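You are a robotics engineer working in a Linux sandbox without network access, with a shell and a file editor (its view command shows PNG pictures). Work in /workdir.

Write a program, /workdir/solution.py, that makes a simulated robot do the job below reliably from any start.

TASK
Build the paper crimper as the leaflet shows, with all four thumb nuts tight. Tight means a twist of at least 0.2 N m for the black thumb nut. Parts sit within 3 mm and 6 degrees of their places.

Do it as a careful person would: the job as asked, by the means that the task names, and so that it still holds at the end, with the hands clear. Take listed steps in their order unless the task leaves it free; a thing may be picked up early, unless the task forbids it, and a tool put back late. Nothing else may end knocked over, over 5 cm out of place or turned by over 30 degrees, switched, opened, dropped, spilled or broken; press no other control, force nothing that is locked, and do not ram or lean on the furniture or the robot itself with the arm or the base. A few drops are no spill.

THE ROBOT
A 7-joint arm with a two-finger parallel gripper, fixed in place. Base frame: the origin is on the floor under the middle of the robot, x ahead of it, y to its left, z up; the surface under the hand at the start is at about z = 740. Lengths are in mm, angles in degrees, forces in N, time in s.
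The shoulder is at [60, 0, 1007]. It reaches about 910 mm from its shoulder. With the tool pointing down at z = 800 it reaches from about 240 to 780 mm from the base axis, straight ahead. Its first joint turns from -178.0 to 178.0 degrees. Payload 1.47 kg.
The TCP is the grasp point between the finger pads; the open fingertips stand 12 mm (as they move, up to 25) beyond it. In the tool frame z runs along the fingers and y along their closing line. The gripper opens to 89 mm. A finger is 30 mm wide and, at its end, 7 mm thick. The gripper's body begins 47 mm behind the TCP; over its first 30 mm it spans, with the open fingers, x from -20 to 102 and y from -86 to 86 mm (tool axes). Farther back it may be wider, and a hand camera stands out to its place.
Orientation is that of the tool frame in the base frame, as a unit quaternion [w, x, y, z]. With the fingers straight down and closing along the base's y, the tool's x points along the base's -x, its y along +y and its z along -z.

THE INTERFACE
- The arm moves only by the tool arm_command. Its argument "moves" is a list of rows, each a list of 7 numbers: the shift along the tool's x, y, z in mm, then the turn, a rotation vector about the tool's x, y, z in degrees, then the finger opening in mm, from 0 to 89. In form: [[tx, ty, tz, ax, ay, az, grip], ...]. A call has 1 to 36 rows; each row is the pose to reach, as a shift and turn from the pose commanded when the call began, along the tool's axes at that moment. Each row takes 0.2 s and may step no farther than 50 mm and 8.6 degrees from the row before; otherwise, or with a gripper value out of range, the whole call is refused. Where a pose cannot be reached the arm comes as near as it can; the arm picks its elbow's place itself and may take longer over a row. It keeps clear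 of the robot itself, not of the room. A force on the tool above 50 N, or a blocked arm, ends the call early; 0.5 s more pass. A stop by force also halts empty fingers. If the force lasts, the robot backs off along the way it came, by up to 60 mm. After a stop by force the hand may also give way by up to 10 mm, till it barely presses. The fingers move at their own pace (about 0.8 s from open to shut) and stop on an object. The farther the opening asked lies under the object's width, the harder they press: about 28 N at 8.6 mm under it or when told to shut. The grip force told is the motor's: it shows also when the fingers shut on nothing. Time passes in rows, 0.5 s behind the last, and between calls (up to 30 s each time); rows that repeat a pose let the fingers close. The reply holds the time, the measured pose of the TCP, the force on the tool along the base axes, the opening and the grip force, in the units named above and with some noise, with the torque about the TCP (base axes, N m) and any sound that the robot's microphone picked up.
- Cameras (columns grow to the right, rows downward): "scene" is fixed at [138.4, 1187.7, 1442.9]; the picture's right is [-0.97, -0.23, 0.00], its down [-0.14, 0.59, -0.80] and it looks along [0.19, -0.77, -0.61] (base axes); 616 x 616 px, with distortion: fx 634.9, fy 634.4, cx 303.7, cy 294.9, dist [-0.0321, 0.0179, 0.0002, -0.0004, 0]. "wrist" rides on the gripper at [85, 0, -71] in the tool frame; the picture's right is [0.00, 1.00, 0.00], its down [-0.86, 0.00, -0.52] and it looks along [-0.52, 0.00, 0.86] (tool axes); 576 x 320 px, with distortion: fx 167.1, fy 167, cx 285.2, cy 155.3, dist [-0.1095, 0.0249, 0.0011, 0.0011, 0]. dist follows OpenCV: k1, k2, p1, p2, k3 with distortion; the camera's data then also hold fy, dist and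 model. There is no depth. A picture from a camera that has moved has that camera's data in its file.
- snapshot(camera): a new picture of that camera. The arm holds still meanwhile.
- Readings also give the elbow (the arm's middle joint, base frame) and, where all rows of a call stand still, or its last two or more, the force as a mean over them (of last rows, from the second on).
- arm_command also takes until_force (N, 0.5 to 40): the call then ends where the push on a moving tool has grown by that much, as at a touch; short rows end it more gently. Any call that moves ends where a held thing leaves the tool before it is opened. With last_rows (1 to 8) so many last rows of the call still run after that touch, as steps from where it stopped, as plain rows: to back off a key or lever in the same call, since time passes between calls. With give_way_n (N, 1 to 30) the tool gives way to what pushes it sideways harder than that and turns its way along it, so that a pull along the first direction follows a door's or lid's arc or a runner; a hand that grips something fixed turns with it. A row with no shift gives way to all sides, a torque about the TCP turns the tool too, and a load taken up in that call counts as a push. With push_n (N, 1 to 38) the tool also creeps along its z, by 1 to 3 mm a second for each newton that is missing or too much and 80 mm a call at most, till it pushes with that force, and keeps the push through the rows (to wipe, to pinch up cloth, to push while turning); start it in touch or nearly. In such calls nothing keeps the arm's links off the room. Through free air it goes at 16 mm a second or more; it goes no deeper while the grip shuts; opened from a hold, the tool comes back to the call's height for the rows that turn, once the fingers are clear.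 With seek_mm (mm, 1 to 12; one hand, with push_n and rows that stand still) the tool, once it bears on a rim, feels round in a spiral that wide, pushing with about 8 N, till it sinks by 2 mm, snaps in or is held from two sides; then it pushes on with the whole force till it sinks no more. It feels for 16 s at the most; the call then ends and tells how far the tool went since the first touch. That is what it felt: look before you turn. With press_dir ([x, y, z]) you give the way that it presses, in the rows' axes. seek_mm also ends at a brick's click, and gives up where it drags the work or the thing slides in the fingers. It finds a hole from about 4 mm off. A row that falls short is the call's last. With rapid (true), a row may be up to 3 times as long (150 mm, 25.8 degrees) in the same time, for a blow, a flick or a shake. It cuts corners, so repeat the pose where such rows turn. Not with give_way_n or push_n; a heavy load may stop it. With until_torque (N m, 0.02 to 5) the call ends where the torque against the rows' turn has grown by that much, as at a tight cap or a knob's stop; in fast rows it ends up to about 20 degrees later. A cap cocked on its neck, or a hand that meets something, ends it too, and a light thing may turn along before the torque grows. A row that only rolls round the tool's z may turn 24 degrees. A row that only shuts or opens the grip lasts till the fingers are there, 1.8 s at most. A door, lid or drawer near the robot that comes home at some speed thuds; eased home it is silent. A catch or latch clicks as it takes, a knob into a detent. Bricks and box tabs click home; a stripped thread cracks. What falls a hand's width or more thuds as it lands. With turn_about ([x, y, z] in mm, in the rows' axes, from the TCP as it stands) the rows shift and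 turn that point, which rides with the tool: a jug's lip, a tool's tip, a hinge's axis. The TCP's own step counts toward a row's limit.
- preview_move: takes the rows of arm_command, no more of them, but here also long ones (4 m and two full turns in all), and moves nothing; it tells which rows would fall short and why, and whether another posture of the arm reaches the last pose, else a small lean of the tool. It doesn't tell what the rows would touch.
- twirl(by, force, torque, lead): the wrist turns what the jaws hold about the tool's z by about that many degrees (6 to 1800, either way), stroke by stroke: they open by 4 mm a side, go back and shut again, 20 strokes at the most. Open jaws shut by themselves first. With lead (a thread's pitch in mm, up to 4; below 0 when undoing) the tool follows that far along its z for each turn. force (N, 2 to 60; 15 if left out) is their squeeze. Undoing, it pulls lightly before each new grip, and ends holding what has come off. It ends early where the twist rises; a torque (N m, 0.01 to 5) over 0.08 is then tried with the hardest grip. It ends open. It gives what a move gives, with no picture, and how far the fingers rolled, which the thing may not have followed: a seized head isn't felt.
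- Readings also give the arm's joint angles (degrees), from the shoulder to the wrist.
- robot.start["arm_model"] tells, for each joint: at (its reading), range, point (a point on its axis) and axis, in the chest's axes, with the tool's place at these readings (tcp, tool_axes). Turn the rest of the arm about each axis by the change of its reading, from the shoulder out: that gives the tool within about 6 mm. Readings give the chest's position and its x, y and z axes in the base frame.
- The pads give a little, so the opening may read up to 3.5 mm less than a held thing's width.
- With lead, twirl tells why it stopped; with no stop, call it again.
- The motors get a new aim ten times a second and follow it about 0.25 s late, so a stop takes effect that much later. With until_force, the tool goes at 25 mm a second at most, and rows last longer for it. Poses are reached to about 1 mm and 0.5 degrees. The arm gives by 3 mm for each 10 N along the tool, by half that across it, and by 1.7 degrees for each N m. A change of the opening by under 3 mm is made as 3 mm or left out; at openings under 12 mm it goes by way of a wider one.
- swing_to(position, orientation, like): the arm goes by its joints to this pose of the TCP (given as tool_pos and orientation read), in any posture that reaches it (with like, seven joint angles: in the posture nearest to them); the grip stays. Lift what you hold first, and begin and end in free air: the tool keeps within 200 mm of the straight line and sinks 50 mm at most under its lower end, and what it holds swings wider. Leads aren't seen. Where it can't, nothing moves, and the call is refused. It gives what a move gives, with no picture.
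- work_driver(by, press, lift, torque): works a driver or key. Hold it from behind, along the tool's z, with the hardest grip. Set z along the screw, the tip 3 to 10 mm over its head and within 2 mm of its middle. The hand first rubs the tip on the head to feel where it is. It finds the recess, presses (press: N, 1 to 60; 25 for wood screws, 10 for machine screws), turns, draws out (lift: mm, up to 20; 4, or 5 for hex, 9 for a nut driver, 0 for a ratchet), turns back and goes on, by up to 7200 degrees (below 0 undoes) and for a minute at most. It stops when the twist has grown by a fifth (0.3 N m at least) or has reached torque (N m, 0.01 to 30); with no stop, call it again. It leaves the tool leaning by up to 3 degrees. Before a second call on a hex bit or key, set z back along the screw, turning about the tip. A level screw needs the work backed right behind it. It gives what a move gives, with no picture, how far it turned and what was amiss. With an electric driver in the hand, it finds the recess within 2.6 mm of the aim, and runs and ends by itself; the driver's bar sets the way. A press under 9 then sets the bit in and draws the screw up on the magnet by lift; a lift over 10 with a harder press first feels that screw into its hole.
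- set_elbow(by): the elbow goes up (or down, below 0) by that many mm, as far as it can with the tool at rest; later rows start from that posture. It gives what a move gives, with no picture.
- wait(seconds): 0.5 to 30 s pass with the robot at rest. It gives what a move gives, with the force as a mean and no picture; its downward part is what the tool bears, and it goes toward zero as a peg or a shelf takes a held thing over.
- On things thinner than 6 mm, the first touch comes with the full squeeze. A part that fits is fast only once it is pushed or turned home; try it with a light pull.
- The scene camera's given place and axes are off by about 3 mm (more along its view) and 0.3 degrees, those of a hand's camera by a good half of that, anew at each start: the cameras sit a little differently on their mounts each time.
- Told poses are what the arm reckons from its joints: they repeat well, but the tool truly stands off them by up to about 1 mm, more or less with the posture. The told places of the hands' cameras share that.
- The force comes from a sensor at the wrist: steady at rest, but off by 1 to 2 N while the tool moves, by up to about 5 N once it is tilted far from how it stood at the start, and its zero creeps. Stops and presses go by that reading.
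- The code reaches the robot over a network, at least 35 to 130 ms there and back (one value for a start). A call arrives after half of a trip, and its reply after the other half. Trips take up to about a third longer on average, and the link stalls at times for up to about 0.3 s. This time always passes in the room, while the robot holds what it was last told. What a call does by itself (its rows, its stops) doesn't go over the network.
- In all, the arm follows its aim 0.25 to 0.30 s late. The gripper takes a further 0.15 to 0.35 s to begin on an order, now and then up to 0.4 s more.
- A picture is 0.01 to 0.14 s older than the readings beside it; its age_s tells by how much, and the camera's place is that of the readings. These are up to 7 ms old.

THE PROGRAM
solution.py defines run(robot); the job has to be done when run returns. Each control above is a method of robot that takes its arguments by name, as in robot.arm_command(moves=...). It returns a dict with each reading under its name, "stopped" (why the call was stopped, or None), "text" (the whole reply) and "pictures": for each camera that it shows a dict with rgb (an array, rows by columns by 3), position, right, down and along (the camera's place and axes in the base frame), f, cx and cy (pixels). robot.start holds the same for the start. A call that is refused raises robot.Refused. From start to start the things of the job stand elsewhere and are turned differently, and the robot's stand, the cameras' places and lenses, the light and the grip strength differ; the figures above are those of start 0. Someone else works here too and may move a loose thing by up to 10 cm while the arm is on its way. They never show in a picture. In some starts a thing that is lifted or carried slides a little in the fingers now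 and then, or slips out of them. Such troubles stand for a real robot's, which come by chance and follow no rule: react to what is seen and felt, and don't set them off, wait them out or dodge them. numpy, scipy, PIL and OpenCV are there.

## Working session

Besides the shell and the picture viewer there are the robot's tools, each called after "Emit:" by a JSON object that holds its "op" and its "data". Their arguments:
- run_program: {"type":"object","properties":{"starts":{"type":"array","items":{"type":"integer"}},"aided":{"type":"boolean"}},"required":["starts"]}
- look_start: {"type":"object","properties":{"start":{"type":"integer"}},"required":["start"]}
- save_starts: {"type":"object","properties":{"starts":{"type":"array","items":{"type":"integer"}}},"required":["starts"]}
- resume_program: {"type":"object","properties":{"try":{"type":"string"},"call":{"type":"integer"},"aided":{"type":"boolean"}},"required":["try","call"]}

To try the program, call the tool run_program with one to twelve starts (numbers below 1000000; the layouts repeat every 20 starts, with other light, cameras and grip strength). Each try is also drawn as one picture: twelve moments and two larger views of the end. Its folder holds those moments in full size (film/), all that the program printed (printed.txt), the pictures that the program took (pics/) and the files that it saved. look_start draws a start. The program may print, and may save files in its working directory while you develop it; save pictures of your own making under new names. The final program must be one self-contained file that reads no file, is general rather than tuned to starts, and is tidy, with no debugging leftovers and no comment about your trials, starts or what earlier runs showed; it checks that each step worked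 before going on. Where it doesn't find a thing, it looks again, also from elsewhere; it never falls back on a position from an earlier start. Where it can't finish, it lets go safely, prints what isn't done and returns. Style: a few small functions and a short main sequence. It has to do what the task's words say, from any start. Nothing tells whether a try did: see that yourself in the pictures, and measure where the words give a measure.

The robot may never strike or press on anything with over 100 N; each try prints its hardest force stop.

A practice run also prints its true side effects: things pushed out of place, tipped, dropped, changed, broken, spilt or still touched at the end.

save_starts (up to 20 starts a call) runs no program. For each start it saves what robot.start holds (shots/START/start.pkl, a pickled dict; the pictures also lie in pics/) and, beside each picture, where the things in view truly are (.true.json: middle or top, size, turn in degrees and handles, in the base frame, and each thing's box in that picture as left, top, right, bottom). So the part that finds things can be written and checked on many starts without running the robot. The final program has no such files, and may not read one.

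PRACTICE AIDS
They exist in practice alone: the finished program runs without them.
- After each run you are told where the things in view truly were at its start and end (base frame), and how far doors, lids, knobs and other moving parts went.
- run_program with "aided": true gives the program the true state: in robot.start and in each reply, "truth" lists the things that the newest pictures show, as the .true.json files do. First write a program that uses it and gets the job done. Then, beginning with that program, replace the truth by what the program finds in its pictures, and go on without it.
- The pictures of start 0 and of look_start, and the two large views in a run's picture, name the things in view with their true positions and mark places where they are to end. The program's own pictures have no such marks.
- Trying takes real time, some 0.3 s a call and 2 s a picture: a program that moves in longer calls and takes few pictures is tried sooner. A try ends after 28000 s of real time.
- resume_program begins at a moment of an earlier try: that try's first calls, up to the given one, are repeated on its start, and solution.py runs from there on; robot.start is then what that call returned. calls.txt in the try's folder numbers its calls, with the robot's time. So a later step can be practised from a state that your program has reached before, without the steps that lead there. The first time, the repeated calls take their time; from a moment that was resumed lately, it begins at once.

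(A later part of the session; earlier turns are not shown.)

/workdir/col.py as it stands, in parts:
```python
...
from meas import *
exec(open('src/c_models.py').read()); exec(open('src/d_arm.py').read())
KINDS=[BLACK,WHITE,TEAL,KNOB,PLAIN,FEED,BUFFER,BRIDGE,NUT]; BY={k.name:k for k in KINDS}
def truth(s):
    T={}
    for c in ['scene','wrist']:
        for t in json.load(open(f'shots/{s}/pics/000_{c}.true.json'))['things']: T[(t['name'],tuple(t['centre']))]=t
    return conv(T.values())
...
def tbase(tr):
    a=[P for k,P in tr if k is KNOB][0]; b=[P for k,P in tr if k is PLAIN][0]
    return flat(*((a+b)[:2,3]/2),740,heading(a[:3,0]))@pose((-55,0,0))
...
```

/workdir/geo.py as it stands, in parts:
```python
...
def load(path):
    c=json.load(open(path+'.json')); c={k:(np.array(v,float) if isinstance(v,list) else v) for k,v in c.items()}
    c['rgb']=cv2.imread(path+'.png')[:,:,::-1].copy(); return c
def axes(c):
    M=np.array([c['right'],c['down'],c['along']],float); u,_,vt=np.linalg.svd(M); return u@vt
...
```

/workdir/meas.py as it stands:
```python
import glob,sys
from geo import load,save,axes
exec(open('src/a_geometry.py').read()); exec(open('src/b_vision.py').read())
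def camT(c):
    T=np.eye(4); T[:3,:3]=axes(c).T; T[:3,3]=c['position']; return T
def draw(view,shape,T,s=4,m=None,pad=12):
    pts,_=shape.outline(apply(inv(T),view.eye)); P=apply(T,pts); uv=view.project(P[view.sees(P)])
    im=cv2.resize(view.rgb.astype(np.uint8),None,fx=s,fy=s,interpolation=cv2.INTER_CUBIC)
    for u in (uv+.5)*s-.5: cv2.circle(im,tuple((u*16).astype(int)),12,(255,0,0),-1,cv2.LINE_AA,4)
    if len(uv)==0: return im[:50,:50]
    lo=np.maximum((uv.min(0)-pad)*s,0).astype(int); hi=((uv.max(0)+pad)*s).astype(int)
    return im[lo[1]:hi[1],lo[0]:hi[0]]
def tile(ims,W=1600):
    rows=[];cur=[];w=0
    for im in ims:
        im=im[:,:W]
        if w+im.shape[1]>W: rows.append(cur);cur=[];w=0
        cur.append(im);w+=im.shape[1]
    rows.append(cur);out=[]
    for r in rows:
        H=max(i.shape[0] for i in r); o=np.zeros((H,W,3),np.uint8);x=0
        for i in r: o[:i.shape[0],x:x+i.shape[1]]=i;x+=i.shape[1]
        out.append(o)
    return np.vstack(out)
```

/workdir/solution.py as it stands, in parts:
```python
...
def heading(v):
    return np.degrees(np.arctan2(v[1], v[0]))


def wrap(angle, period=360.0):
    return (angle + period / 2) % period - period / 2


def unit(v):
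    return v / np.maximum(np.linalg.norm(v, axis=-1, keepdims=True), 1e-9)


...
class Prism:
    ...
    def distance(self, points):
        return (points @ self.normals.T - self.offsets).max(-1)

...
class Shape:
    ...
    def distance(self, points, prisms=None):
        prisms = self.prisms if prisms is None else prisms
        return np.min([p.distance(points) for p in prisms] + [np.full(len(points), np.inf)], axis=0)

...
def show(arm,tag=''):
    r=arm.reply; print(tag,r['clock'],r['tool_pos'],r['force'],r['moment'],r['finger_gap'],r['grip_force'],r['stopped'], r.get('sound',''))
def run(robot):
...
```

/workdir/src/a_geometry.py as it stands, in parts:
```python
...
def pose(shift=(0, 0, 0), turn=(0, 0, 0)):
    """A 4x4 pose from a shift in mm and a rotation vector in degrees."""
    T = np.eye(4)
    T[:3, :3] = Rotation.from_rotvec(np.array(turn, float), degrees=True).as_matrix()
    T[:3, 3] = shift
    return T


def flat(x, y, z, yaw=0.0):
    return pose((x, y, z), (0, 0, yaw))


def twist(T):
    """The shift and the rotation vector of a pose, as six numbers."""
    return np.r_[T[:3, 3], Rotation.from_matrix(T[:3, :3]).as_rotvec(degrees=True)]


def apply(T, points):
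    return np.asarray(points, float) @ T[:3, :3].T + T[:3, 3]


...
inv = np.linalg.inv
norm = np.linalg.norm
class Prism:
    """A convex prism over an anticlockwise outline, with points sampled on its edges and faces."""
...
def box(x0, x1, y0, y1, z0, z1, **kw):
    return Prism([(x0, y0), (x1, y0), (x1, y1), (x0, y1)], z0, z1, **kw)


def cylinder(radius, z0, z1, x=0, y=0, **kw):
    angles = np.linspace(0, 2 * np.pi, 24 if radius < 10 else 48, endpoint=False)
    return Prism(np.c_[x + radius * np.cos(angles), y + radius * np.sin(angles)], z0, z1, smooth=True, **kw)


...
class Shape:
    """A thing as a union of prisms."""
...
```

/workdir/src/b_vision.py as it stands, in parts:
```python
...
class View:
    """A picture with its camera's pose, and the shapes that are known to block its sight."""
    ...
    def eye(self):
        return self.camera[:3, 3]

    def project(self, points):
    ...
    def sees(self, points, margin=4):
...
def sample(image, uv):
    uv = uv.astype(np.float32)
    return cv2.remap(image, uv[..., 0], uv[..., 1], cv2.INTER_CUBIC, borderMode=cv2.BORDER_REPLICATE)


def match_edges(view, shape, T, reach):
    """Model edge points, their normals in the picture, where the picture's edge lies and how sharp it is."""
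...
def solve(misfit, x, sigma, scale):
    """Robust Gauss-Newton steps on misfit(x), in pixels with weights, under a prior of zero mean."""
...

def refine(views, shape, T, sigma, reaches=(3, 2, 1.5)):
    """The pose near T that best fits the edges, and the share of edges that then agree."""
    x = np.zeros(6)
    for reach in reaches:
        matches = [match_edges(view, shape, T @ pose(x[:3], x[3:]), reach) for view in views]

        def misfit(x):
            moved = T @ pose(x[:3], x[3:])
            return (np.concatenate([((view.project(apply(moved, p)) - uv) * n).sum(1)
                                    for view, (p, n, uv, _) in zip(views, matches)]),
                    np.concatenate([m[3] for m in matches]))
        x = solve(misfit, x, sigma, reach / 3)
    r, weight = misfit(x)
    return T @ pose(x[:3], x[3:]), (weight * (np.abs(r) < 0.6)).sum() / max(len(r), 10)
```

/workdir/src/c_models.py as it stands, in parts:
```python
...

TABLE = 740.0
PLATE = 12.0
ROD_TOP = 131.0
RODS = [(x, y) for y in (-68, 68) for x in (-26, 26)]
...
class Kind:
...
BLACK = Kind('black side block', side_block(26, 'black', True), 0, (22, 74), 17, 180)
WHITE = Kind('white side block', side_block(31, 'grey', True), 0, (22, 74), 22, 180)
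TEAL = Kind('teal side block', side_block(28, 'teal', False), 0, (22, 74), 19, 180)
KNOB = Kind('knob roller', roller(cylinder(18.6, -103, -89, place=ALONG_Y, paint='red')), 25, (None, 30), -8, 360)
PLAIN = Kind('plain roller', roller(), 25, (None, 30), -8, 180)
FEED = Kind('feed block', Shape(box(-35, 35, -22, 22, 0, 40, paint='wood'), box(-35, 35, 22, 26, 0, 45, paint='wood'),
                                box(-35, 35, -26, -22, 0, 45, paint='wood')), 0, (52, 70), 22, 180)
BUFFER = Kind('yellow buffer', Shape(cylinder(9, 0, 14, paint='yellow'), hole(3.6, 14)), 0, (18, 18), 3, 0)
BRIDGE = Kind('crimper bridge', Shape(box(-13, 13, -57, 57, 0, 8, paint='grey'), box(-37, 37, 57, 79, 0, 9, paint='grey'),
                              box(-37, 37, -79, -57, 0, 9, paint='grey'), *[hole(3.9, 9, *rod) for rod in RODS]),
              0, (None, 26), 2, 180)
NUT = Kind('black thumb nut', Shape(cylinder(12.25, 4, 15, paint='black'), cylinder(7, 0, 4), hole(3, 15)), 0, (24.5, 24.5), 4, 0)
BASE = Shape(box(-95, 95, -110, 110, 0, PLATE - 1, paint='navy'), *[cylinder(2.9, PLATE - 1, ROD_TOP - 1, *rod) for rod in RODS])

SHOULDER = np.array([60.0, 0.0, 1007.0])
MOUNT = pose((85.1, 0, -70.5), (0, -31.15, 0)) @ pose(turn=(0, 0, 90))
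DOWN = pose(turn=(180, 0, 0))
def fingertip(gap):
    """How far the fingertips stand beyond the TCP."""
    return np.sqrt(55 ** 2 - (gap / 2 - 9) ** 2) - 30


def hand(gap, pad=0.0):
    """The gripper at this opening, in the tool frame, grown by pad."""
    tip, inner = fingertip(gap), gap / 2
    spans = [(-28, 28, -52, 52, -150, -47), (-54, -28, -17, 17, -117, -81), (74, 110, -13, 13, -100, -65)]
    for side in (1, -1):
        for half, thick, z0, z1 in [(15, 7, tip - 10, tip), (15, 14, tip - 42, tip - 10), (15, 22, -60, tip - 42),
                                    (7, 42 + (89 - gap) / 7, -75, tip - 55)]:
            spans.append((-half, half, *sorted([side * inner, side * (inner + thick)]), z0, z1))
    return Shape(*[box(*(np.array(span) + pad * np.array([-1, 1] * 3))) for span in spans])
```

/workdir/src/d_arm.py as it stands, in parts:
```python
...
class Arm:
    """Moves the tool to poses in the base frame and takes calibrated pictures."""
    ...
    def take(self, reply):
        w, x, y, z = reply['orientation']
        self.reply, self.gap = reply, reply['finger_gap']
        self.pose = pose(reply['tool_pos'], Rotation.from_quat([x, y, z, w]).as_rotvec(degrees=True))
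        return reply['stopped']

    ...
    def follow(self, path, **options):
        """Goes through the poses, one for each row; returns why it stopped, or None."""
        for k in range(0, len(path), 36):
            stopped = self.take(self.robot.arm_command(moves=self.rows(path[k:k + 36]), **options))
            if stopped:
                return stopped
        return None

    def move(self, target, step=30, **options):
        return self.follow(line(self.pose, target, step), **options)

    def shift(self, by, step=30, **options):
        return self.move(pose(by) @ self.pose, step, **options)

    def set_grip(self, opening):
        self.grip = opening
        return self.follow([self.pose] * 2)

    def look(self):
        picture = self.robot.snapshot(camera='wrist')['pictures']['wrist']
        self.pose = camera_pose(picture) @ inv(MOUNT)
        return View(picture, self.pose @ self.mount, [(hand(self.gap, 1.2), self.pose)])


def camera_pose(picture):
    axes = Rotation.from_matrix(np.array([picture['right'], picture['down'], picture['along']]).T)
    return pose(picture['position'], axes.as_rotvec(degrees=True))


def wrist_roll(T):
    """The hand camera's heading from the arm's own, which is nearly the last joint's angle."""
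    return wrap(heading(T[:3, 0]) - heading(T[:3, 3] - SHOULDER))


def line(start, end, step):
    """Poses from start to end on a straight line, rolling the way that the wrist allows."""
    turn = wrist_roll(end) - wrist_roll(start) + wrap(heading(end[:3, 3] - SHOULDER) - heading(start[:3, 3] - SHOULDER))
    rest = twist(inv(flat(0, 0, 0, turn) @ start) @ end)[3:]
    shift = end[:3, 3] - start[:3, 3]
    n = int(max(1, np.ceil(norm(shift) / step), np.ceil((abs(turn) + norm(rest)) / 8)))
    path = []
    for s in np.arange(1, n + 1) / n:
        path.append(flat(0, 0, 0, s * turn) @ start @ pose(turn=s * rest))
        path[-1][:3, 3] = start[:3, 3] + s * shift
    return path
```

```bash
cd /workdir; python3 - <<'E'
import re
s=open('src/c_models.py').read()
s=s.replace("PLATE = 12.0\nROD_TOP = 131.0","PLATE = 14.0\nROD_TOP = 131.5")
s=s.replace("""BASE = Shape(box(-95, 95, -110, 110, 0, PLATE - 1, paint='navy'), *[cylinder(2.9, PLATE - 1, ROD_TOP - 1, *rod) for rod in RODS])
""","""BASE = Kind('base', Shape(box(-95, 95, -110, 110, 0, 11, paint='navy'), *[cylinder(2.9, 11, ROD_TOP - 1, *rod) for rod in RODS]),
            0, (), 0, 180)
KINDS = [KNOB, PLAIN, BRIDGE, FEED, WHITE, TEAL, BLACK, NUT, BUFFER]
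""")
s=s.replace("""def hand(gap, pad=0.0):""","""def hand(gap, pad=0.0, camera=True):""")
s=s.replace("""(-54, -28, -17, 17, -117, -81), (74, 110, -13, 13, -100, -65)]""","""(-54, -28, -17, 17, -117, -81)] + [(74, 110, -13, 13, -100, -65)] * camera""")
open('src/c_models.py','w').write(s)
s=open('src/d_arm.py').read()
s=s.replace("hand(self.gap, 1.2)","hand(self.gap, 1.2, camera=False)")
open('src/d_arm.py','w').write(s)
E
cat > src/e_find.py <<'E'
# ---------------------------------------------------------------- finding things on the table

CELL = 2.0
ON_TABLE = (5, 5, 0.01, 0.01, 0.01, 6)


def hull(points):
    return cv2.convexHull(np.round(points * 8).astype(np.int32))


def paint_masks(view, table_points):
    """Where the picture shows each paint, judged against the colour of the table."""
    free = np.ones(view.rgb.shape[:2], np.uint8)
    for shape, T in view.blockers:
        for prism in shape.prisms:
            points = apply(T, prism.edges[:, :3])
            points = points[(points - view.eye) @ view.camera[:3, 2] > 5]
            if len(points):
                cv2.fillConvexPoly(free, hull(view.project(points)), 0, shift=3)
    table = np.median(sample(view.rgb, view.project(table_points[view.sees(table_points)])[None])[0], axis=0)
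    r, g, b = cv2.split(np.log((cv2.GaussianBlur(view.rgb, (0, 0), 0.6) + 2) / (table + 2)))
    red, blue, cool, dark = r - g, b - g, b - r, g < np.log(0.56)
    plain = np.abs(red) < 0.35
    masks = {'navy': dark & plain & (cool > 0.29), 'black': dark & plain & (cool > -0.15) & (cool < 0.36),
             'grey': ~dark & plain & (cool > 0.075), 'wood': plain & (cool < -0.17) & (blue > -0.45),
             'yellow': plain & (blue < -0.38), 'teal': red < -0.4, 'red': red > 0.4, 'table': ~dark & (np.abs(cool) < 0.075)}
    return {paint: (mask * free).astype(np.float32) for paint, mask in masks.items()}


def templates(shape, T, eye, level, half):
    """Weights for the paints of a shape as it appears, seen from the eye, on the plane z = level."""
    def draw(points):
        points = apply(T, points)
        seen = eye[:2] + (points[:, :2] - eye[:2]) * ((eye[2] - level) / (eye[2] - points[:, 2:]))
        return cv2.fillConvexPoly(np.zeros((2 * half + 1,) * 2, np.uint8), hull((seen - T[:2, 3]) / CELL + half), 1, shift=3)
    whole, tops = 0, {}
    for prism in (p for p in shape.prisms if p.paint):
        whole = whole | draw(prism.edges[:, :3])
        upward = prism.faces[prism.faces[:, 3:] @ T[2, :3] > 0.5, :3]
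        tops[prism.paint] = tops.get(prism.paint, 0) | draw(upward)
    ring = cv2.dilate(whole, np.ones((7, 7))) - whole
    weights = {paint: top / top.sum() / len(tops) for paint, top in tops.items()}
    main = shape.prisms[0].paint
    weights[main] = weights[main] - ring / ring.sum()
    return {paint: w.astype(np.float32) for paint, w in weights.items()}


def candidates(view, masks, kind, area):
    """Scores and poses at which the paints of a kind match, within area(points)."""
    rest = pose((0, 0, kind.rest))
    body = apply(rest, kind.shape.faces[kind.shape.paints != None, :3])  # noqa: E711
    level = TABLE + body[:, 2].max()
    half = int((norm(body[:, :2], axis=1).max() + body[:, 2].max() + 12) / CELL)
    span = min(1.5 * (view.eye[2] - level), 1100) + half * CELL
    centre = view.eye[:2] + view.camera[:2, 2] * min(view.eye[2] - level, 900)
    xs, ys = (np.arange(c - span, c + span, CELL) for c in centre)
    grid = np.stack([*np.meshgrid(xs, ys), np.full((len(ys), len(xs)), level)], -1)
    uv = view.project(grid).astype(np.float32)
    maps = {p: cv2.remap(masks[p], uv, None, cv2.INTER_LINEAR) for p in set(kind.shape.paints) - {None}}
    blobs = ((maps[kind.shape.prisms[0].paint] > 0.5) & area(grid)).astype(np.uint8)
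    top_cells = (kind.shape.faces[kind.shape.paints != None, 5] > 0.5).sum() * (3 / CELL) ** 2  # noqa: E711
    found = []
    for x, y, w, h, cells in cv2.connectedComponentsWithStats(blobs)[2][1:]:
        if cells < 0.5 * top_cells:
            continue
        window = np.s_[y:y + h + 2 * half, x:x + w + 2 * half]
        crops = {p: cv2.copyMakeBorder(m, *[half] * 4, cv2.BORDER_CONSTANT)[window] for p, m in maps.items()}
        best = (0, None)
        for yaw in np.arange(0, max(kind.period, 1), np.clip(300 / half, 4, 10)):
            T = flat(xs[x + w // 2], ys[y + h // 2], TABLE, yaw) @ rest
            score = sum(cv2.matchTemplate(crops[p], weights, cv2.TM_CCORR)
                        for p, weights in templates(kind.shape, T, view.eye, level, half).items())
            i, j = np.unravel_index(score.argmax(), score.shape)
            if score[i, j] > best[0]:
                best = (score[i, j], flat(xs[x + j], ys[y + i], TABLE, yaw) @ rest)
        if best[0] > 0.5:
            found.append(best)
    return sorted(found, key=lambda c: -c[0])


E
cat > t_det.py <<'E'
from col import *
import time
exec(open('src/e_find.py').read())
np.set_printoptions(precision=2,suppress=True)
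LEAF=Shape(Prism([(0,195),(260,370),(0,400)],-260,260,place=np.array([[0,1,0,0],[0,0,1,0],[1,0,0,0],[0,0,0,1.]])))
for s in map(int,sys.argv[1:]):
    d=pickle.load(open(f'shots/{s}/start.pkl','rb')); tr=truth(s); B=tbase(tr)
    p=d['pictures']['scene']; v=View(p,camera_pose(p)); t0=time.time()
    hit=v.eye+v.camera[:3,2]*(740-v.eye[2])/v.camera[2,2]
    G=hit+np.array([(x,y,0) for x in range(-300,301,20) for y in range(-300,301,20)])
    c=candidates(v,paint_masks(v,G),BASE,lambda g:(norm(g[...,:2],axis=-1)>200)&(norm(g[...,:2],axis=-1)<900))
    print(s,'base',twist(B)[[0,1,5]],[(round(float(a),2),twist(T)[[0,1,5]]) for a,T in c],round(time.time()-t0,1))
    p=d['pictures']['wrist']; C=camera_pose(p); t0=time.time()
    v=View(p,C,[(hand(89,2,False),C@inv(MOUNT)),(BASE.shape,B),(LEAF,B)])
    G=apply(B,np.array([(x,y,0) for x in range(-200,180,10) for y in range(-500,500,10)]))
    m=paint_masks(v,G); iB=inv(B)
    def area(g):
        q=apply(iB,g); return (q[...,0]>-330)&(q[...,0]<260)&(np.abs(q[...,1])<680)&(norm(g[...,:2]-v.eye[:2],axis=-1)<1.3*(v.eye[2]-740))
    out=[]
    for k in KINDS:
        for sc,T in candidates(v,m,k,area):
            T,q=refine([v],k.shape,T,ON_TABLE,(2,1.5))
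            e=min([(norm((P-T)[:2,3]),kk.name) for kk,P in tr])
            out.append(f"{k.name[:7]} {sc:.2f}/{q:.2f} "+(f'ok{e[0]:.0f}' if e[1]==k.name and e[0]<9 else f'<<{e[1][:7]} {e[0]:.0f}>>'))
    print('   ',' | '.join(out),round(time.time()-t0,1))
E
python3 t_det.py 0 1 2 3 4 5 8 9 10 11
```

```text
0 base [430. 350.   0.] [(0.86, array([421.45, 358.52,   0.  ]))] 0.5
    black s 0.94/0.96 ok1 | black s 0.73/0.27 <<black s 16>> | black s 0.56/0.19 <<crimper 122>> | white s 0.95/0.85 ok2 | white s 0.88/0.77 ok3 | white s 0.81/0.47 <<crimper 63>> | white s 0.59/0.16 <<yellow  132>> | teal si 0.96/0.92 ok2 | teal si 0.90/0.68 <<teal si 18>> | plain r 0.72/0.28 <<crimper 19>> | plain r 0.51/0.11 <<yellow  133>> | feed bl 0.97/0.88 ok3 | feed bl 0.82/0.30 <<feed bl 18>> | yellow  0.99/1.00 ok3 | yellow  0.99/1.00 ok2 | crimper 0.95/0.77 ok2 | black t 0.95/0.93 <<yellow  85>> | black t 0.95/1.00 <<yellow  72>> | black t 0.82/0.42 <<black t 15>> | black t 0.74/0.43 <<white s 37>> | black t 0.74/0.59 <<black s 28>> | black t 0.62/0.29 <<black s 18>> | black t 0.57/0.69 <<black s 30>> | black t 0.55/0.21 <<crimper 104>> 1.5
1 base [ 530. -150.    0.] [(0.92, array([ 527.74, -152.99,    0.  ]))] 0.3
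    black s 0.96/0.82 ok3 | black s 0.93/0.75 <<black s 10>> | black s 0.53/0.20 <<white s 138>> | white s 0.98/0.66 ok5 | white s 0.97/0.80 ok3 | white s 0.83/0.48 <<white s 63>> | white s 0.81/0.45 <<plain r 21>> | white s 0.76/0.29 <<knob ro 3>> | teal si 0.97/0.94 ok6 | teal si 0.95/0.93 ok4 | knob ro 0.85/0.73 ok1 | plain r 0.86/0.81 <<knob ro 3>> | plain r 0.74/0.48 <<crimper 28>> | plain r 0.69/0.58 <<plain r 12>> | feed bl 0.98/0.71 ok3 | feed bl 0.96/0.96 ok1 | yellow  0.99/0.40 ok4 | yellow  0.95/1.00 ok4 | yellow  0.92/0.00 ok7 | yellow  0.51/0.80 ok2 | crimper 0.93/0.86 ok2 | black t 0.95/1.00 ok5 | black t 0.73/0.55 <<black s 38>> | black t 0.58/0.41 <<black s 27>> 2.4
2 base [481.22 339.5   45.  ] [(0.88, array([482.2 , 345.55,  44.  ]))] 0.5
    black s 0.91/0.54 ok6 | white s 0.83/0.39 <<crimper 56>> | white s 0.57/0.34 <<knob ro 43>> | teal si 0.95/0.90 ok3 | teal si 0.94/0.82 ok2 | plain r 0.73/0.34 <<crimper 15>> | feed bl 0.97/0.76 ok3 | feed bl 0.87/0.15 <<feed bl 31>> | feed bl 0.51/0.18 <<yellow  40>> | yellow  1.00/0.82 ok3 | yellow  0.96/0.00 ok2 | yellow  0.92/0.45 <<yellow  10>> | crimper 0.97/0.68 ok2 | black t 0.93/0.97 <<feed bl 95>> | black t 0.90/0.65 <<black s 102>> | black t 0.62/0.00 <<black s 32>> 1.5
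3 base [480. 200.   0.] [(0.91, array([481.45, 206.36,   0.  ]))] 0.5
    black s 0.95/0.76 ok2 | white s 0.95/0.74 ok2 | white s 0.82/0.45 <<knob ro 27>> | white s 0.79/0.53 <<plain r 17>> | white s 0.74/0.34 <<crimper 71>> | teal si 0.94/0.98 ok3 | knob ro 0.88/0.56 ok2 | plain r 0.92/0.47 <<knob ro 4>> | plain r 0.92/0.55 ok4 | plain r 0.76/0.16 <<crimper 10>> | yellow  1.00/0.98 ok2 | yellow  1.00/1.00 ok1 | yellow  1.00/0.81 ok3 | yellow  0.98/1.00 ok3 | crimper 0.80/0.84 ok3 | black t 0.97/0.99 ok1 | black t 0.95/0.77 <<yellow  74>> | black t 0.94/0.80 <<black s 97>> | black t 0.70/0.29 <<black s 33>> 2.0
4 base [480. 100.   0.] [(0.91, array([486.77, 101.76,   0.  ]))] 0.5
    black s 0.97/0.87 ok3 | black s 0.93/0.79 ok4 | black s 0.79/0.36 <<teal si 193>> | white s 0.95/0.98 ok1 | white s 0.84/0.45 <<crimper 73>> | white s 0.82/0.42 <<plain r 20>> | white s 0.64/0.05 <<teal si 219>> | teal si 0.97/0.96 ok1 | teal si 0.96/0.80 ok6 | plain r 0.89/0.69 ok1 | plain r 0.73/0.25 <<crimper 7>> | plain r 0.59/0.08 <<teal si 231>> | feed bl 0.99/0.95 ok1 | yellow  1.00/0.79 ok1 | yellow  0.99/1.00 ok1 | yellow  0.97/0.14 <<yellow  10>> | yellow  0.97/1.00 ok4 | crimper 0.93/0.85 ok1 | black t 0.96/1.00 <<black s 111>> | black t 0.96/0.97 <<black t 68>> | black t 0.94/0.76 ok5 | black t 0.77/0.48 <<black s 40>> | black t 0.70/0.31 <<teal si 199>> | black t 0.61/0.31 <<black s 32>> 2.3
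5 base [580. 200.   0.] [(0.95, array([582.05, 198.15,   0.  ]))] 0.4
    black s 0.97/0.86 ok2 | black s 0.76/0.34 <<black s 209>> | black s 0.68/0.52 <<black s 27>> | black s 0.58/0.19 <<yellow  177>> | black s 0.52/0.21 <<crimper 156>> | white s 0.95/0.60 ok2 | white s 0.83/0.48 <<crimper 51>> | white s 0.79/0.72 <<knob ro 21>> | teal si 0.95/0.99 ok1 | knob ro 0.86/0.53 ok1 | plain r 0.89/0.55 <<knob ro 2>> | plain r 0.74/0.36 <<crimper 38>> | feed bl 0.86/0.91 ok1 | feed bl 0.51/0.13 <<black s 275>> | yellow  0.99/1.00 ok3 | yellow  0.99/0.00 ok3 | yellow  0.98/0.80 ok2 | crimper 0.95/0.82 ok1 | black t 0.97/1.00 <<yellow  49>> | black t 0.90/0.70 <<knob ro 97>> | black t 0.69/0.20 <<black s 27>> | black t 0.64/0.62 <<black s 28>> | black t 0.64/0.42 <<yellow  202>> | black t 0.62/0.58 <<black t 12>> | black t 0.60/0.29 <<yellow  153>> | black t 0.58/0.43 <<black s 231>> | black t 0.56/0.25 <<yellow  179>> 2.1
8 base [530. 250.   0.] [(0.91, array([529.49, 250.74,   0.  ]))] 0.5
    black s 0.98/1.00 ok1 | black s 0.97/0.87 ok1 | white s 0.95/0.94 ok1 | white s 0.94/0.86 ok2 | white s 0.83/0.61 <<crimper 74>> | white s 0.80/0.52 <<knob ro 16>> | white s 0.80/0.70 <<plain r 12>> | white s 0.73/0.27 <<knob ro 196>> | teal si 0.98/0.94 ok1 | teal si 0.93/1.00 ok1 | knob ro 0.76/0.62 ok0 | plain r 0.91/0.65 ok4 | plain r 0.76/0.41 <<knob ro 22>> | plain r 0.72/0.24 <<crimper 29>> | plain r 0.60/0.38 <<knob ro 213>> | feed bl 0.97/0.82 ok1 | yellow  0.98/1.00 ok1 | yellow  0.97/1.00 ok1 | crimper 0.95/0.81 ok2 | black t 0.97/1.00 ok1 | black t 0.97/1.00 <<yellow  83>> | black t 0.96/1.00 <<black s 70>> | black t 0.95/1.00 <<black s 110>> | black t 0.76/0.61 <<black s 28>> | black t 0.73/0.75 <<knob ro 130>> | black t 0.67/0.46 <<black s 32>> | black t 0.61/0.60 <<knob ro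 162>> 2.9
9 base [530. 150.   0.] [(0.89, array([529.38, 142.28,   0.  ]))] 0.4
    black s 0.97/1.00 ok3 | black s 0.94/0.98 ok4 | black s 0.78/0.32 <<black s 176>> | white s 0.94/1.00 ok3 | white s 0.83/0.45 <<knob ro 20>> | white s 0.80/0.39 <<crimper 46>> | teal si 0.96/1.00 ok3 | knob ro 0.90/0.61 ok5 | plain r 0.93/0.60 <<knob ro 3>> | plain r 0.74/0.31 <<crimper 41>> | feed bl 0.96/0.83 ok4 | feed bl 0.57/0.07 <<black s 205>> | yellow  0.98/1.00 ok4 | yellow  0.92/1.00 ok3 | yellow  0.83/0.30 <<yellow  21>> | crimper 0.90/0.87 ok4 | black t 0.98/1.00 <<white s 54>> | black t 0.96/1.00 <<teal si 74>> | black t 0.78/0.52 <<black s 32>> | black t 0.74/0.44 <<black s 195>> | black t 0.70/0.57 <<black s 31>> 1.8
10 base [530.  50.   0.] [(0.92, array([527.61,  53.2 ,   0.  ]))] 0.5
    black s 0.98/0.70 ok4 | black s 0.89/0.48 <<black s 35>> | black s 0.76/0.23 <<black s 220>> | black s 0.57/0.21 <<feed bl 141>> | white s 0.97/0.90 ok2 | white s 0.96/0.74 ok4 | white s 0.84/0.47 <<crimper 73>> | white s 0.79/0.52 <<plain r 25>> | white s 0.78/0.23 <<knob ro 13>> | white s 0.73/0.23 <<teal si 80>> | white s 0.67/0.21 <<black s 288>> | teal si 0.95/0.76 ok3 | plain r 0.80/0.88 ok4 | plain r 0.72/0.19 <<crimper 9>> | plain r 0.57/0.13 <<black s 259>> | plain r 0.55/0.19 <<teal si 88>> | feed bl 0.98/0.67 ok2 | yellow  0.98/1.00 ok1 | yellow  0.95/0.95 ok2 | crimper 0.92/0.84 ok1 | black t 0.93/1.00 <<black s 67>> | black t 0.93/1.00 ok6 | black t 0.93/0.68 <<yellow  99>> | black t 0.82/0.43 <<black s 35>> | black t 0.72/0.33 <<black s 238>> | black t 0.61/0.48 <<black s 29>> | black t 0.55/0.30 <<feed bl 160>> 2.8
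11 base [580. 100.   0.] [(0.93, array([580.57, 108.39,   0.  ]))] 0.5
    black s 0.98/0.86 ok1 | black s 0.67/0.20 <<black s 34>> | black s 0.62/0.26 <<crimper 135>> | white s 0.79/0.63 <<knob ro 2>> | white s 0.79/0.59 <<plain r 22>> | white s 0.78/0.37 <<crimper 61>> | white s 0.56/0.29 <<white s 31>> | white s 0.55/0.33 <<white s 106>> | teal si 0.98/0.89 ok2 | teal si 0.98/0.86 ok4 | knob ro 0.83/0.74 ok4 | plain r 0.86/0.53 ok7 | plain r 0.84/0.50 <<knob ro 7>> | plain r 0.74/0.25 <<crimper 19>> | feed bl 0.98/0.89 ok3 | feed bl 0.97/0.89 ok0 | yellow  1.00/1.00 ok2 | yellow  1.00/1.00 ok3 | yellow  1.00/1.00 ok3 | crimper 0.92/0.75 ok2 | black t 0.97/1.00 <<yellow  100>> | black t 0.96/1.00 <<feed bl 111>> | black t 0.96/1.00 <<black s 70>> | black t 0.69/0.40 <<black s 37>> | black t 0.65/0.40 <<black s 42>> | black t 0.64/0.27 <<crimper 154>> 2.3
```

```bash
cd /workdir; python3 - <<'E'
s=open('src/b_vision.py').read()
i=s.index('def refine(')
s=s[:i]+'''def edge_misfit(views, matches, T):
    errors = [((view.project(apply(T, p)) - uv) * n).sum(1) for view, (p, n, uv, _) in zip(views, matches)]
    return np.concatenate(errors), np.concatenate([m[3] for m in matches])


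def agreement(errors, weights):
    return (weights * (np.abs(errors) < 0.6)).sum() / max(len(errors), 10)


def refine(view, shape, T, sigma, frame=None, reaches=(3, 2, 1.5)):
    """The pose near T that fits the edges best, and the share of edges that agree; sigma holds in the frame."""
    frame = T if frame is None else frame
    x = np.zeros(6)

    def moved(x):
        return frame @ pose(x[:3], x[3:]) @ inv(frame) @ T
    for reach in reaches:
        matches = [match_edges(view, shape, moved(x), reach)]
        x = solve(lambda x: edge_misfit([view], matches, moved(x)), x, sigma, reach / 3)
    return moved(x), agreement(*edge_misfit([view], matches, moved(x)))


'''
open('src/b_vision.py','w').write(s)
s=open('src/c_models.py').read()
s=s.replace("box(-95, 95, -110, 110, 0, 11, paint='navy'), *[cylinder(2.9, 11, ROD_TOP - 1, *rod)","box(-95, 95, -110, 110, 0, 11.6, paint='navy'), *[cylinder(2.9, 11.6, ROD_TOP - 1, *rod)")
s=s.replace("TABLE = 740.0","TABLE = 740.3")
s=s.replace("""SHOULDER =""","""REST = Shape(box(-17, 17, -76, 76, -25, -20), box(-17, 17, 62, 76, -20, 2), box(-17, 17, -76, -62, -20, 2))
LEAFLET = Shape(Prism([(0, 195), (255, 365), (0, 400)], -270, 270, place=pose(turn=-120 * unit(np.ones(3)))))
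STEPS = ([(BLACK, (0, y, PLATE)) for y in (-68, 68)] + [(KNOB, (0, 0, PLATE + 26))] +
         [(WHITE, (0, y, PLATE + 26)) for y in (-68, 68)] + [(PLAIN, (0, 0, PLATE + 57))] +
         [(TEAL, (0, y, PLATE + 57)) for y in (-68, 68)] + [(FEED, (x, 0, PLATE)) for x in (55, -55)] +
         [(BUFFER, (*rod, PLATE + 85)) for rod in RODS] + [(BRIDGE, (0, 0, PLATE + 99))] +
         [(NUT, (*rod, PLATE + 108)) for rod in RODS])

SHOULDER =""")
open('src/c_models.py','w').write(s)
s=open('src/d_arm.py').read()
s=s.replace("""    def set_grip(self""","""    def settle(self, target):
        \"\"\"Comes down on the target until the joints' friction no longer leaves the tool beside it.\"\"\"
        above = pose((0, 0, 6)) @ target
        for _ in range(5):
            self.follow(line(self.pose, above, 10) + line(above, target, 3))
            error = twist(inv(target) @ self.pose)
            if norm(error[:2]) < 0.35 and norm(error[3:]) < 0.3:
                return

    def travel(self, target, height):
        \"\"\"Goes up to a height, across, and down to the target.\"\"\"
        path, corners = [], [within_reach(T, max(height, T[2, 3])) for T in (self.pose, target)]
        path += line(self.pose, corners[0], 25)
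        path += [within_reach(T, T[2, 3]) for T in line(*corners, 40)]
        path += line(corners[1], target, 20)
        return self.follow(path)

    def set_grip(self""")
s=s.replace("""def line(start""","""def stretch(T):
    \"\"\"How far the wrist stands from the shoulder.\"\"\"
    flange = T[:3, 3] - 247 * T[:3, 2] - SHOULDER
    along = flange @ T[:3, 2]
    return np.hypot(along, norm(flange - along * T[:3, 2]) - 76)


def reachable(T):
    return 152 < stretch(T) < 643 and abs(wrist_roll(T)) < 150


def within_reach(T, height):
    \"\"\"The pose at this height, drawn in or pushed out till the arm reaches it with ease.\"\"\"
    T = pose((0, 0, height - T[2, 3])) @ T
    outward = unit((T[:3, 3] - SHOULDER) * [1, 1, 0])
    while stretch(T) > 640 and norm((T[:3, 3] - SHOULDER)[:2]) > 400:
        T = pose(-4 * outward) @ T
    while norm((T[:3, 3] - 247 * T[:3, 2] - SHOULDER)[:2]) < 230:
        T = pose(4 * outward) @ T
    return T


def line(start""")
open('src/d_arm.py','w').write(s)
E
cat > src/f_bench.py <<'E'
# ---------------------------------------------------------------- what is known of the bench

class Trouble(Exception):
    """A step cannot be done."""


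@dataclass(eq=False)
class Part:
    kind: Kind
    pose: np.ndarray


def separation(shape, T, other, U):
    """About the least distance between two shapes; below zero where they overlap."""
    if norm((T - U)[:2, 3]) > 600:
        return 99.0
    there = inv(U) @ T
    return min(other.distance(apply(there, shape.faces[:, :3])).min(), shape.distance(apply(inv(there), other.faces[:, :3])).min())


class Bench:
    """The base, the parts built onto it, and the loose parts as last seen."""

    def __init__(self, base):
        self.base, self.built, self.loose, self.rests = base, [], [], {}

    def fixtures(self):
        return [(BASE.shape, self.base), (LEAFLET, self.base)] + [(p.kind.shape, p.pose) for p in self.built]

    def obstacles(self, but=None):
        return (self.fixtures() + [(REST, T) for T in self.rests.values()] +
                [(p.kind.shape, p.pose) for p in self.loose if p is not but])

    def masks(self, view):
        view.blockers += self.fixtures()
        return paint_masks(view, apply(self.base, np.mgrid[-200:181:20, -600:601:20, :1].reshape(3, -1).T))

    def scan(self, view):
        """Notes the loose parts that the view shows whole, and returns them."""
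        masks, back, seen = self.masks(view), inv(self.base), []

        def area(points):
            x, y, _ = np.moveaxis(apply(back, points), -1, 0)
            steep = norm(points[..., :2] - view.eye[:2], axis=-1) < 1.5 * (view.eye[2] - TABLE)
            return steep & (np.abs(x) < 360) & (np.abs(y) < 750) & (norm(points[..., :2], axis=-1) > 170)
        for rank, kind in enumerate(KINDS):
            if sum(p.kind is kind for p in self.built) == sum(k is kind for k, _ in STEPS):
                continue
            for score, T in candidates(view, masks, kind, area):
                outline = apply(T, kind.shape.faces[kind.shape.faces[:, 5] > 0.5, :3] * [1.2, 1.1, 1])
                if score < (0.68 if kind.rest else 0.8) or view.sees(outline).mean() < 0.97:
                    continue
                clash = [p for p in self.loose if separation(kind.shape, T, p.kind.shape, p.pose) < -2]
                if any(p in seen or (KINDS.index(p.kind) < rank and p.kind.shape.prisms[0].paint == kind.shape.prisms[0].paint)
                       for p in clash):
                    continue
                seen.append(Part(kind, T))
                self.loose = [p for p in self.loose if p not in clash] + seen[-1:]
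                if kind.rest:
                    self.rests[kind] = T
        return seen


def find_base(arm):
    """The rough pose of the base, with its x pointing away from the robot."""
    for attempt in range(4):
        picture = arm.robot.snapshot(camera='scene')['pictures']['scene']
        for view in (View(picture, camera_pose(picture)), arm.look()):
            aim = view.eye + view.camera[:3, 2] * (TABLE - view.eye[2]) / view.camera[2, 2]
            masks = paint_masks(view, aim + np.mgrid[-300:301:20, -300:301:20, :1].reshape(3, -1).T)
            for score, T in candidates(view, masks, BASE, lambda p: np.abs(norm(p[..., :2], axis=-1) - 550) < 350):
                if score > 0.7:
                    return T if T[:2, 0] @ T[:2, 3] > 0 else T @ flat(0, 0, 0, 180)
        arm.travel(pose(SHOULDER * [1, 1, 0]) @ flat(0, 0, 0, 60 - 40 * attempt) @ flat(400, 0, 1030, 120) @ DOWN, 1030)
    raise Trouble('the base was not found')


def calibrate(arm, base):
    """Looks at the base from four sides; fits the hand camera's mount and returns the base's exact pose."""
    views, tools = [], []
    for roll, height in [(135, 215), (45, 175), (-45, 215), (-135, 175)]:
        side = heading(base[:3, 3] - SHOULDER) + roll
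        arm.travel(within_reach(flat(*base[:2, 3], TABLE, side) @ pose((-25, 0, 0)) @ DOWN, TABLE + height), TABLE + 175)
        views.append(arm.look())
        tools.append(arm.pose)
    x = np.zeros(10)

    def placed(x):
        for view, tool in zip(views, tools):
            view.camera = tool @ MOUNT @ pose(x[4:7], x[7:])
        return base @ flat(*x[:4])
    for reach in (14, 8, 4, 2, 1.5):
        T = placed(x)
        matches = [match_edges(view, BASE.shape, T, reach) for view in views]
        x = solve(lambda x: edge_misfit(views, matches, placed(x)), x, (20, 20, 0.1, 5, 2, 2, 2, 0.4, 0.4, 0.4), reach / 3)
    if agreement(*edge_misfit(views, matches, placed(x))) < 0.3:
        raise Trouble('the base could not be measured')
    arm.mount = MOUNT @ pose(x[4:7], x[7:])
    return placed(x)


def survey(arm, bench, spots):
    """Looks down on these spots, given in the base's axes."""
    for x, y in spots:
        spot = apply(bench.base, (x, y, 0))
        side = min((heading(bench.base[:3, 0]) + k for k in (0, 180)), key=lambda a: abs(wrap(a - heading(spot - SHOULDER))))
        arm.travel(within_reach(flat(*spot, side) @ DOWN, TABLE + 250), TABLE + 200)
        bench.scan(arm.look())


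E
cat > src/g_job.py <<'E'
# ---------------------------------------------------------------- picking up

OVER_RODS = TABLE + ROD_TOP + 15
IN_HAND = (1.5, 0.4, 0.5, 0.2, 2, 0.3)


@dataclass
class Grip:
    """The tool's pose in a part's frame; a plain grip is one that the part can be built in with."""
    tool: np.ndarray
    width: float
    lean: float
    plain: bool


def grips(kind):
    for side in range(0, 360, 90 if kind.period else 15):
        width = kind.widths[side // 90 % 2]
        if width is None:
            continue
        if kind.rest:
            for lean in (0, 18, -18, 36, -36):
                yield Grip(flat(0, 0, 0, side) @ pose(turn=(lean, 0, 0)) @ pose((0, 0, fingertip(width) + kind.tip)) @ DOWN,
                           width, abs(lean), True)
            continue
        for lean in (0, 10, -10, 20, -20, 30, 40, 50):
            corner = 15 * np.clip(lean / 30, -1, 1)
            low = kind.tip if lean == 0 else max(2, kind.tip - 10)
            tool = flat(0, 0, low, side) @ pose(turn=(0, -lean, 0)) @ pose((corner, 0, fingertip(width))) @ DOWN
            yield Grip(tool, width, abs(lean), lean == 0 and width == min(w for w in kind.widths if w))


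def clearance(gap, tool, obstacles):
    shape = hand(gap)
    return min(separation(shape, tool, other, T) for other, T in obstacles)


def choose_grip(bench, part):
    """The plainest grip that the arm reaches with room for the fingers."""
    options = [g for g in grips(part.kind) if all(reachable(pose((0, 0, up)) @ part.pose @ g.tool) for up in (0, 35))]
    options.sort(key=lambda g: (not g.plain, g.lean + g.width / 5, abs(wrist_roll(part.pose @ g.tool))))
    near = [(s, T) for s, T in bench.obstacles(part) if s is LEAFLET or norm((T - part.pose)[:2, 3]) < 280]
    for needed in (3, 0):
        for grip in options:
            if clearance(grip.width + 12, part.pose @ grip.tool, near) > needed:
                return grip
    return None


def nearest(parts, kind, T):
    return min((p for p in parts if p.kind is kind), key=lambda p: norm((p.pose - T)[:2, 3]), default=None)


def approach(arm, bench, part):
    """Brings the open fingers just over the part; returns the part as last seen and its grip, or None if it has gone."""
    for _ in range(4):
        grip = choose_grip(bench, part)
        if grip is None:
            raise Trouble(f'no way to grip the {part.kind.name}')
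        arm.grip = grip.width + 12
        tool = part.pose @ grip.tool
        hover = within_reach(tool, tool[2, 3] + 55)
        if norm((hover - arm.pose)[:3, 3]) > 25 or norm(twist(inv(arm.pose) @ hover)[3:]) > 10:
            arm.travel(hover, OVER_RODS + 30)
        view = arm.look()
        again = nearest(bench.scan(view), part.kind, part.pose)
        if again is None or norm((again.pose - part.pose)[:2, 3]) > 30:
            bench.loose = [p for p in bench.loose if p is not part]
            return None
        again.pose, quality = refine(view, part.kind.shape, again.pose, ON_TABLE)
        part, grip = again, choose_grip(bench, again)
        if grip and arm.grip == grip.width + 12 and norm(twist(inv(tool) @ part.pose @ grip.tool)[3:]) < 20:
            return part, grip
    return None


def pick(arm, bench, part):
    """Takes the part and lifts it; returns its grip as measured, or None."""
    found = approach(arm, bench, part)
    if not found:
        return None
    part, grip = found
    kind = part.kind
    arm.move(pose((0, 0, 30)) @ part.pose @ grip.tool, 10)
    part.pose, quality = refine(arm.look(), kind.shape, part.pose, ON_TABLE)
    if quality < 0.4 or arm.move(part.pose @ grip.tool, 4, until_force=6):
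        arm.shift((0, 0, 30), 10)
        return None
    arm.set_grip(grip.width - 10)
    if abs(arm.gap - grip.width) > 4:
        arm.set_grip(grip.width + 12)
        arm.shift((0, 0, 30), 10)
        return None
    offset = inv(part.pose @ grip.tool) @ arm.pose
    grip.tool = grip.tool @ pose(offset[:3, 3] * [1, 0, 1], (0, twist(offset)[4], 0))
    bench.loose.remove(part)
    track(arm, kind, grip)
    arm.shift((0, 0, 35), 8)
    return grip if holding(arm, grip) else None


def holding(arm, grip):
    return arm.gap > grip.width - 5 and arm.reply['grip_force'] > 8


def track(arm, kind, grip):
    """Measures how the part sits in the fingers; returns the view."""
    view = arm.look()
    T, quality = refine(view, kind.shape, arm.pose @ inv(grip.tool), IN_HAND, arm.pose @ pose((0, 0, 20)))
    grip.tool = inv(T) @ arm.pose
    view.blockers.append((kind.shape, T))
    return view


# ---------------------------------------------------------------- putting down

def turns(kind):
    return [flat(0, 0, 0, yaw) for yaw in np.arange(0, 360, kind.period or 90)]


def carry(arm, grip, target):
    """Carries the held part to a pose, over the rods if it has to pass them."""
    arm.travel(target @ grip.tool, OVER_RODS + 20 + grip.tool[2, 3])
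    return holding(arm, grip)


def release(arm, grip, rise):
    arm.set_grip(grip.width + 9)
    arm.shift((0, 0, rise), 12)


def set_aside(arm, bench, kind, grip):
    """Puts the held part down on a free spot where it can be gripped plainly."""
    here = arm.pose @ inv(grip.tool)
    spots = [apply(bench.base, (x, y, 0)) for x in range(-150, 101, 25) for y in range(-500, 501, 25)]
    spots = [s for s in spots if 380 < norm((s - SHOULDER)[:2]) < 660]
    obstacles = bench.obstacles()

    def merit(spot):
        room = min(shape.distance(apply(inv(T), [spot + (0, 0, 5)]))[0] for shape, T in obstacles)
        return min(room, 90) - 0.05 * norm(spot - here[:3, 3])
    for spot in sorted(spots, key=merit, reverse=True)[:30]:
        swing = heading(spot - SHOULDER) - heading(here[:3, 3] - SHOULDER)
        for yaw in (0, 30, -30, 60, -60, 90, -90):
            T = flat(*spot, heading(here[:3, 0]) + swing + yaw)
            if reachable(T @ grip.tool) and clearance(grip.width + 9, T @ grip.tool, obstacles) > 8:
                if carry(arm, grip, pose((0, 0, 20)) @ T):
                    arm.move(pose((0, 0, -4)) @ T @ grip.tool, 2, until_force=4)
                    bench.loose.append(Part(kind, T))
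                    release(arm, grip, 50)
                return
    raise Trouble(f'no room to set down the {kind.name}')


def insert(arm, bench, kind, grip, seat):
    """Lowers the held part over its rods, pins or bearings; returns whether it went in."""
    seat = min((bench.base @ pose(seat) @ turn for turn in turns(kind)), key=lambda T: abs(wrist_roll(T @ grip.tool)))
    entry = {FEED: 9, KNOB: 7, PLAIN: 7}.get(kind, TABLE + ROD_TOP - seat[2, 3])
    clear = TABLE + ROD_TOP - seat[2, 3] + (20 if kind.rest else 6)
    if not carry(arm, grip, pose((0, 0, clear)) @ seat):
        return False
    view = track(arm, kind, grip)
    check_base(view, bench)
    arm.settle(pose((0, 0, clear - 2)) @ seat @ grip.tool)
    stop = max(0, TABLE + ROD_TOP - 44 - (seat @ grip.tool)[2, 3]) if kind in (BLACK, WHITE) else 0
    def height():
        return (arm.pose @ inv(grip.tool))[2, 3] - seat[2, 3]
    if height() > entry + 10:
        arm.shift((0, 0, entry + 10 - height()), 5, until_force=6)
        arm.settle(pose((0, 0, entry + 4)) @ seat @ grip.tool)
    if kind is NUT:
        return screw(arm, grip, height)
    stopped = arm.shift((0, 0, entry - 4 - height()), 1, until_force=5)
    print('entry', round(height() - entry, 1), stopped)
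    if height() > stop + 4:
        stopped = arm.shift((0, 0, stop + 4 - height()), 4, until_force=12)
    stopped = arm.shift((0, 0, (stop or -3) - height()), 1, until_force=6)
    print('seat', round(height(), 1), round(stop, 1), stopped)
    track(arm, kind, grip)
    release(arm, grip, TABLE + ROD_TOP + 35 - arm.pose[2, 3])
    bench.built.append(Part(kind, seat))
    return True


def check_base(view, bench):
    view.blockers += bench.fixtures()[2:]
    T, q = refine(view, BASE.shape, bench.base, (1, 1, 0.3, 0.02, 0.02, 0.3), reaches=(2, 1.5))
    print('  base off', twist(inv(bench.base) @ T).round(2), round(q, 2))


def screw(arm, grip, height):
    stopped = arm.shift((0, 0, -height()), 0.7, until_force=3)
    print('nut touch', round(height(), 1), stopped)
    for _ in range(4):
        arm.take(arm.robot.twirl(by=1800, force=15, torque=0.35, lead=1.0))
        print('twirl', round(height(), 1), arm.reply['text'])
        if arm.reply['stopped']:
            break
    arm.look()
    release(arm, grip, 40)
    return True


def build(arm, bench, kind, seat):
    for attempt in range(8):
        part = nearest(bench.loose, kind, bench.base @ pose(seat))
        if part is None:
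            survey(arm, bench, [(-60, -380), (-60, -130), (-60, 130), (-60, 380)])
            continue
        grip = pick(arm, bench, part)
        if grip is None:
            continue
        if not grip.plain:
            set_aside(arm, bench, kind, grip)
        elif insert(arm, bench, kind, grip, seat):
            return
    raise Trouble(f'the {kind.name} could not be built in')


def run(robot):
    arm = Arm(robot)
    bench = Bench(calibrate(arm, find_base(arm)))
    survey(arm, bench, [(-60, -380), (-60, -130), (-60, 130), (-60, 380)])
    for kind, seat in STEPS:
        build(arm, bench, kind, seat)
E
cat > src/z_debug.py <<'E'


# ---------------------------------------------------------------- DEBUG LAYER (not in the final program)
import pickle, time, builtins
np.set_printoptions(precision=2, suppress=True, linewidth=200)
_LOG = open('log.txt', 'w'); _S = {'n': 0, 'clock': 0, 'depth': 0}; _FITS = []
def log(*a):
    builtins.print(f"[{_S['n']} {_S['clock']:.0f}s]", *a, file=_LOG, flush=True)
def print(*a): log('P', *a)
class _Robot:
    def __init__(s, r): s.r = r; s.start = r.start; s.Refused = r.Refused
    def __getattr__(s, name):
        def call(**kw):
            out = getattr(s.r, name)(**kw); _S['n'] += 1; _S['clock'] = out.get('clock', _S['clock'])
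            if 'tool_pos' in out:
                extra = [l for l in out['text'].split('\n') if l.split(':')[0] not in ('clock','tool_pos','orientation','force','moment','finger_gap','grip_force','joint angles','elbow','chest position','chest axes','mean force',"joints allow a turn about the tool's z of")]
                log('  .', name[:5], len(kw.get('moves', [])), out['tool_pos'], 'F', out['force'], 'g', out['finger_gap'], out['grip_force'], 'j', [round(j) for j in out['joint angles']], ' '.join(extra).replace("the commanded pose now lies on the row's line, as far along as the tool got",'')[:400])
                _S['last'] = out
            elif name == 'snapshot' and kw['camera'] == 'wrist' and 'last' in _S:
                o = _S['last']; w, x, y, z = o['orientation']
                _S.setdefault('mounts', []).append(twist(inv(pose(o['tool_pos'], Rotation.from_quat([x, y, z, w]).as_rotvec(degrees=True)) @ MOUNT) @ camera_pose(out['pictures']['wrist'])))
            return out
        return call
def _fmt(v):
    if isinstance(v, np.ndarray) and v.shape == (4, 4): return f"({v[0,3]:.1f},{v[1,3]:.1f},{v[2,3]:.1f} y{heading(v[:3,0]):.1f} t{np.degrees(np.arccos(min(1,abs(v[2,2])))):.1f})"
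    if isinstance(v, Kind): return v.name
    if isinstance(v, Part): return v.kind.name + _fmt(v.pose)
    if isinstance(v, Grip): return f"grip{_fmt(v.tool)} w{v.width} l{v.lean} {v.plain}"
    if isinstance(v, (list, tuple)): return '[' + ' '.join(map(_fmt, v)) + ']'
    if isinstance(v, (float, np.floating)): return f'{v:.2f}'
    if isinstance(v, (Arm, Bench, View, Shape)): return ''
    return str(v)
def _wrap(f):
    def g(*a, **k):
        log('>', f.__name__, *[_fmt(x) for x in a]); out = f(*a, **k); log('<', f.__name__, _fmt(out)); return out
    return g
for _n in 'find_base calibrate build pick set_aside insert screw survey verify'.split():
    if _n in globals(): globals()[_n] = _wrap(globals()[_n])
_scan = Bench.scan
def _scan2(self, view, *a, **k):
    t = time.time(); out = _scan(self, view, *a, **k); log('  scan', ' '.join(f"{p.kind.name.split()[0][:3]}{p.kind.name[-3:]}({p.pose[0,3]:.0f},{p.pose[1,3]:.0f})" for p in out), f'{time.time()-t:.1f}s'); return out
Bench.scan = _scan2
_refine = refine
def refine(view, shape, T, sigma, frame=None, **k):
    U, q = _refine(view, shape, T, sigma, frame, **k); F = T if frame is None else frame
    name = next((x.name for x in KINDS + [BASE] if x.shape is shape), '?')
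    log('  fit', name, 'held' if frame is not None else '', twist(inv(F) @ U @ inv(T) @ F), f'q={q:.2f}')
    _FITS.append(dict(n=_S['n'], name=name, camera=view.camera, T0=T, T=U, frame=frame, q=q, tool=view.blockers[0][1] if view.blockers else None, gap=_S['last']['finger_gap'])); return U, q
_run = run
def run(robot):
    t = time.time()
    try: _run(_Robot(robot))
    except Exception as e:
        import traceback; log(traceback.format_exc()); builtins.print('EXC', repr(e))
    finally:
        log('mount', np.mean(_S.get('mounts', [0]), axis=0), np.std(_S.get('mounts', [0]), axis=0), 'real', round(time.time() - t)); pickle.dump(_FITS, open('fits.pkl', 'wb'))
E
cat > mk.sh <<'E'
cd /workdir; cat src/[a-g]_*.py > solution.py; [ "$1" = final ] || cat src/z_debug.py >> solution.py; [ -n "$2" ] && cat $2 >> solution.py; python3 -c "import ast;ast.parse(open('solution.py').read())"
E
bash mk.sh; python3 -c "
exec(open('solution.py').read())
print=builtins.print
print(LEAFLET.edges[:,:3].min(0),LEAFLET.edges[:,:3].max(0), LEAFLET.faces.shape, hand(30).faces.shape)
t=time.time(); hand(31); print(time.time()-t)
print(stretch(flat(780,0,800)@DOWN),stretch(flat(240,0,800)@DOWN))
for g in grips(BUFFER):
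    if abs(heading(g.tool[:3,0]))<1: print(g.lean,g.tool[:3,3],g.tool[:3,2],apply(g.tool,hand(18).edges[:,:3])[:,2].min())
"
```

```text
[ 195. -270.   -0.] [400. 270. 255.] (29184, 6) (4514, 6)
0.14703655242919922
645.241040232253 111.42710621747295
0 [ 0.  0. 28.] [ 0. -0. -1.] 2.9999999999999964
10 [ 0.58  0.   27.49] [ 0.17 -0.   -0.98] 0.26351822333069563
10 [-0.58  0.   27.49] [-0.17 -0.   -0.98] 0.26351822333069563
20 [ 0.85  0.   28.91] [ 0.34 -0.   -0.94] 0.2898992833716534
20 [-0.85  0.   28.91] [-0.34 -0.   -0.94] 0.2898992833716534
30 [ 0.49  0.   31.15] [ 0.5  -0.   -0.87] 1.9999999999999964
40 [-4.58  0.   30.79] [ 0.64 -0.   -0.77] 2.0
50 [-9.51  0.   29.56] [ 0.77 -0.   -0.64] 1.9999999999999964
```

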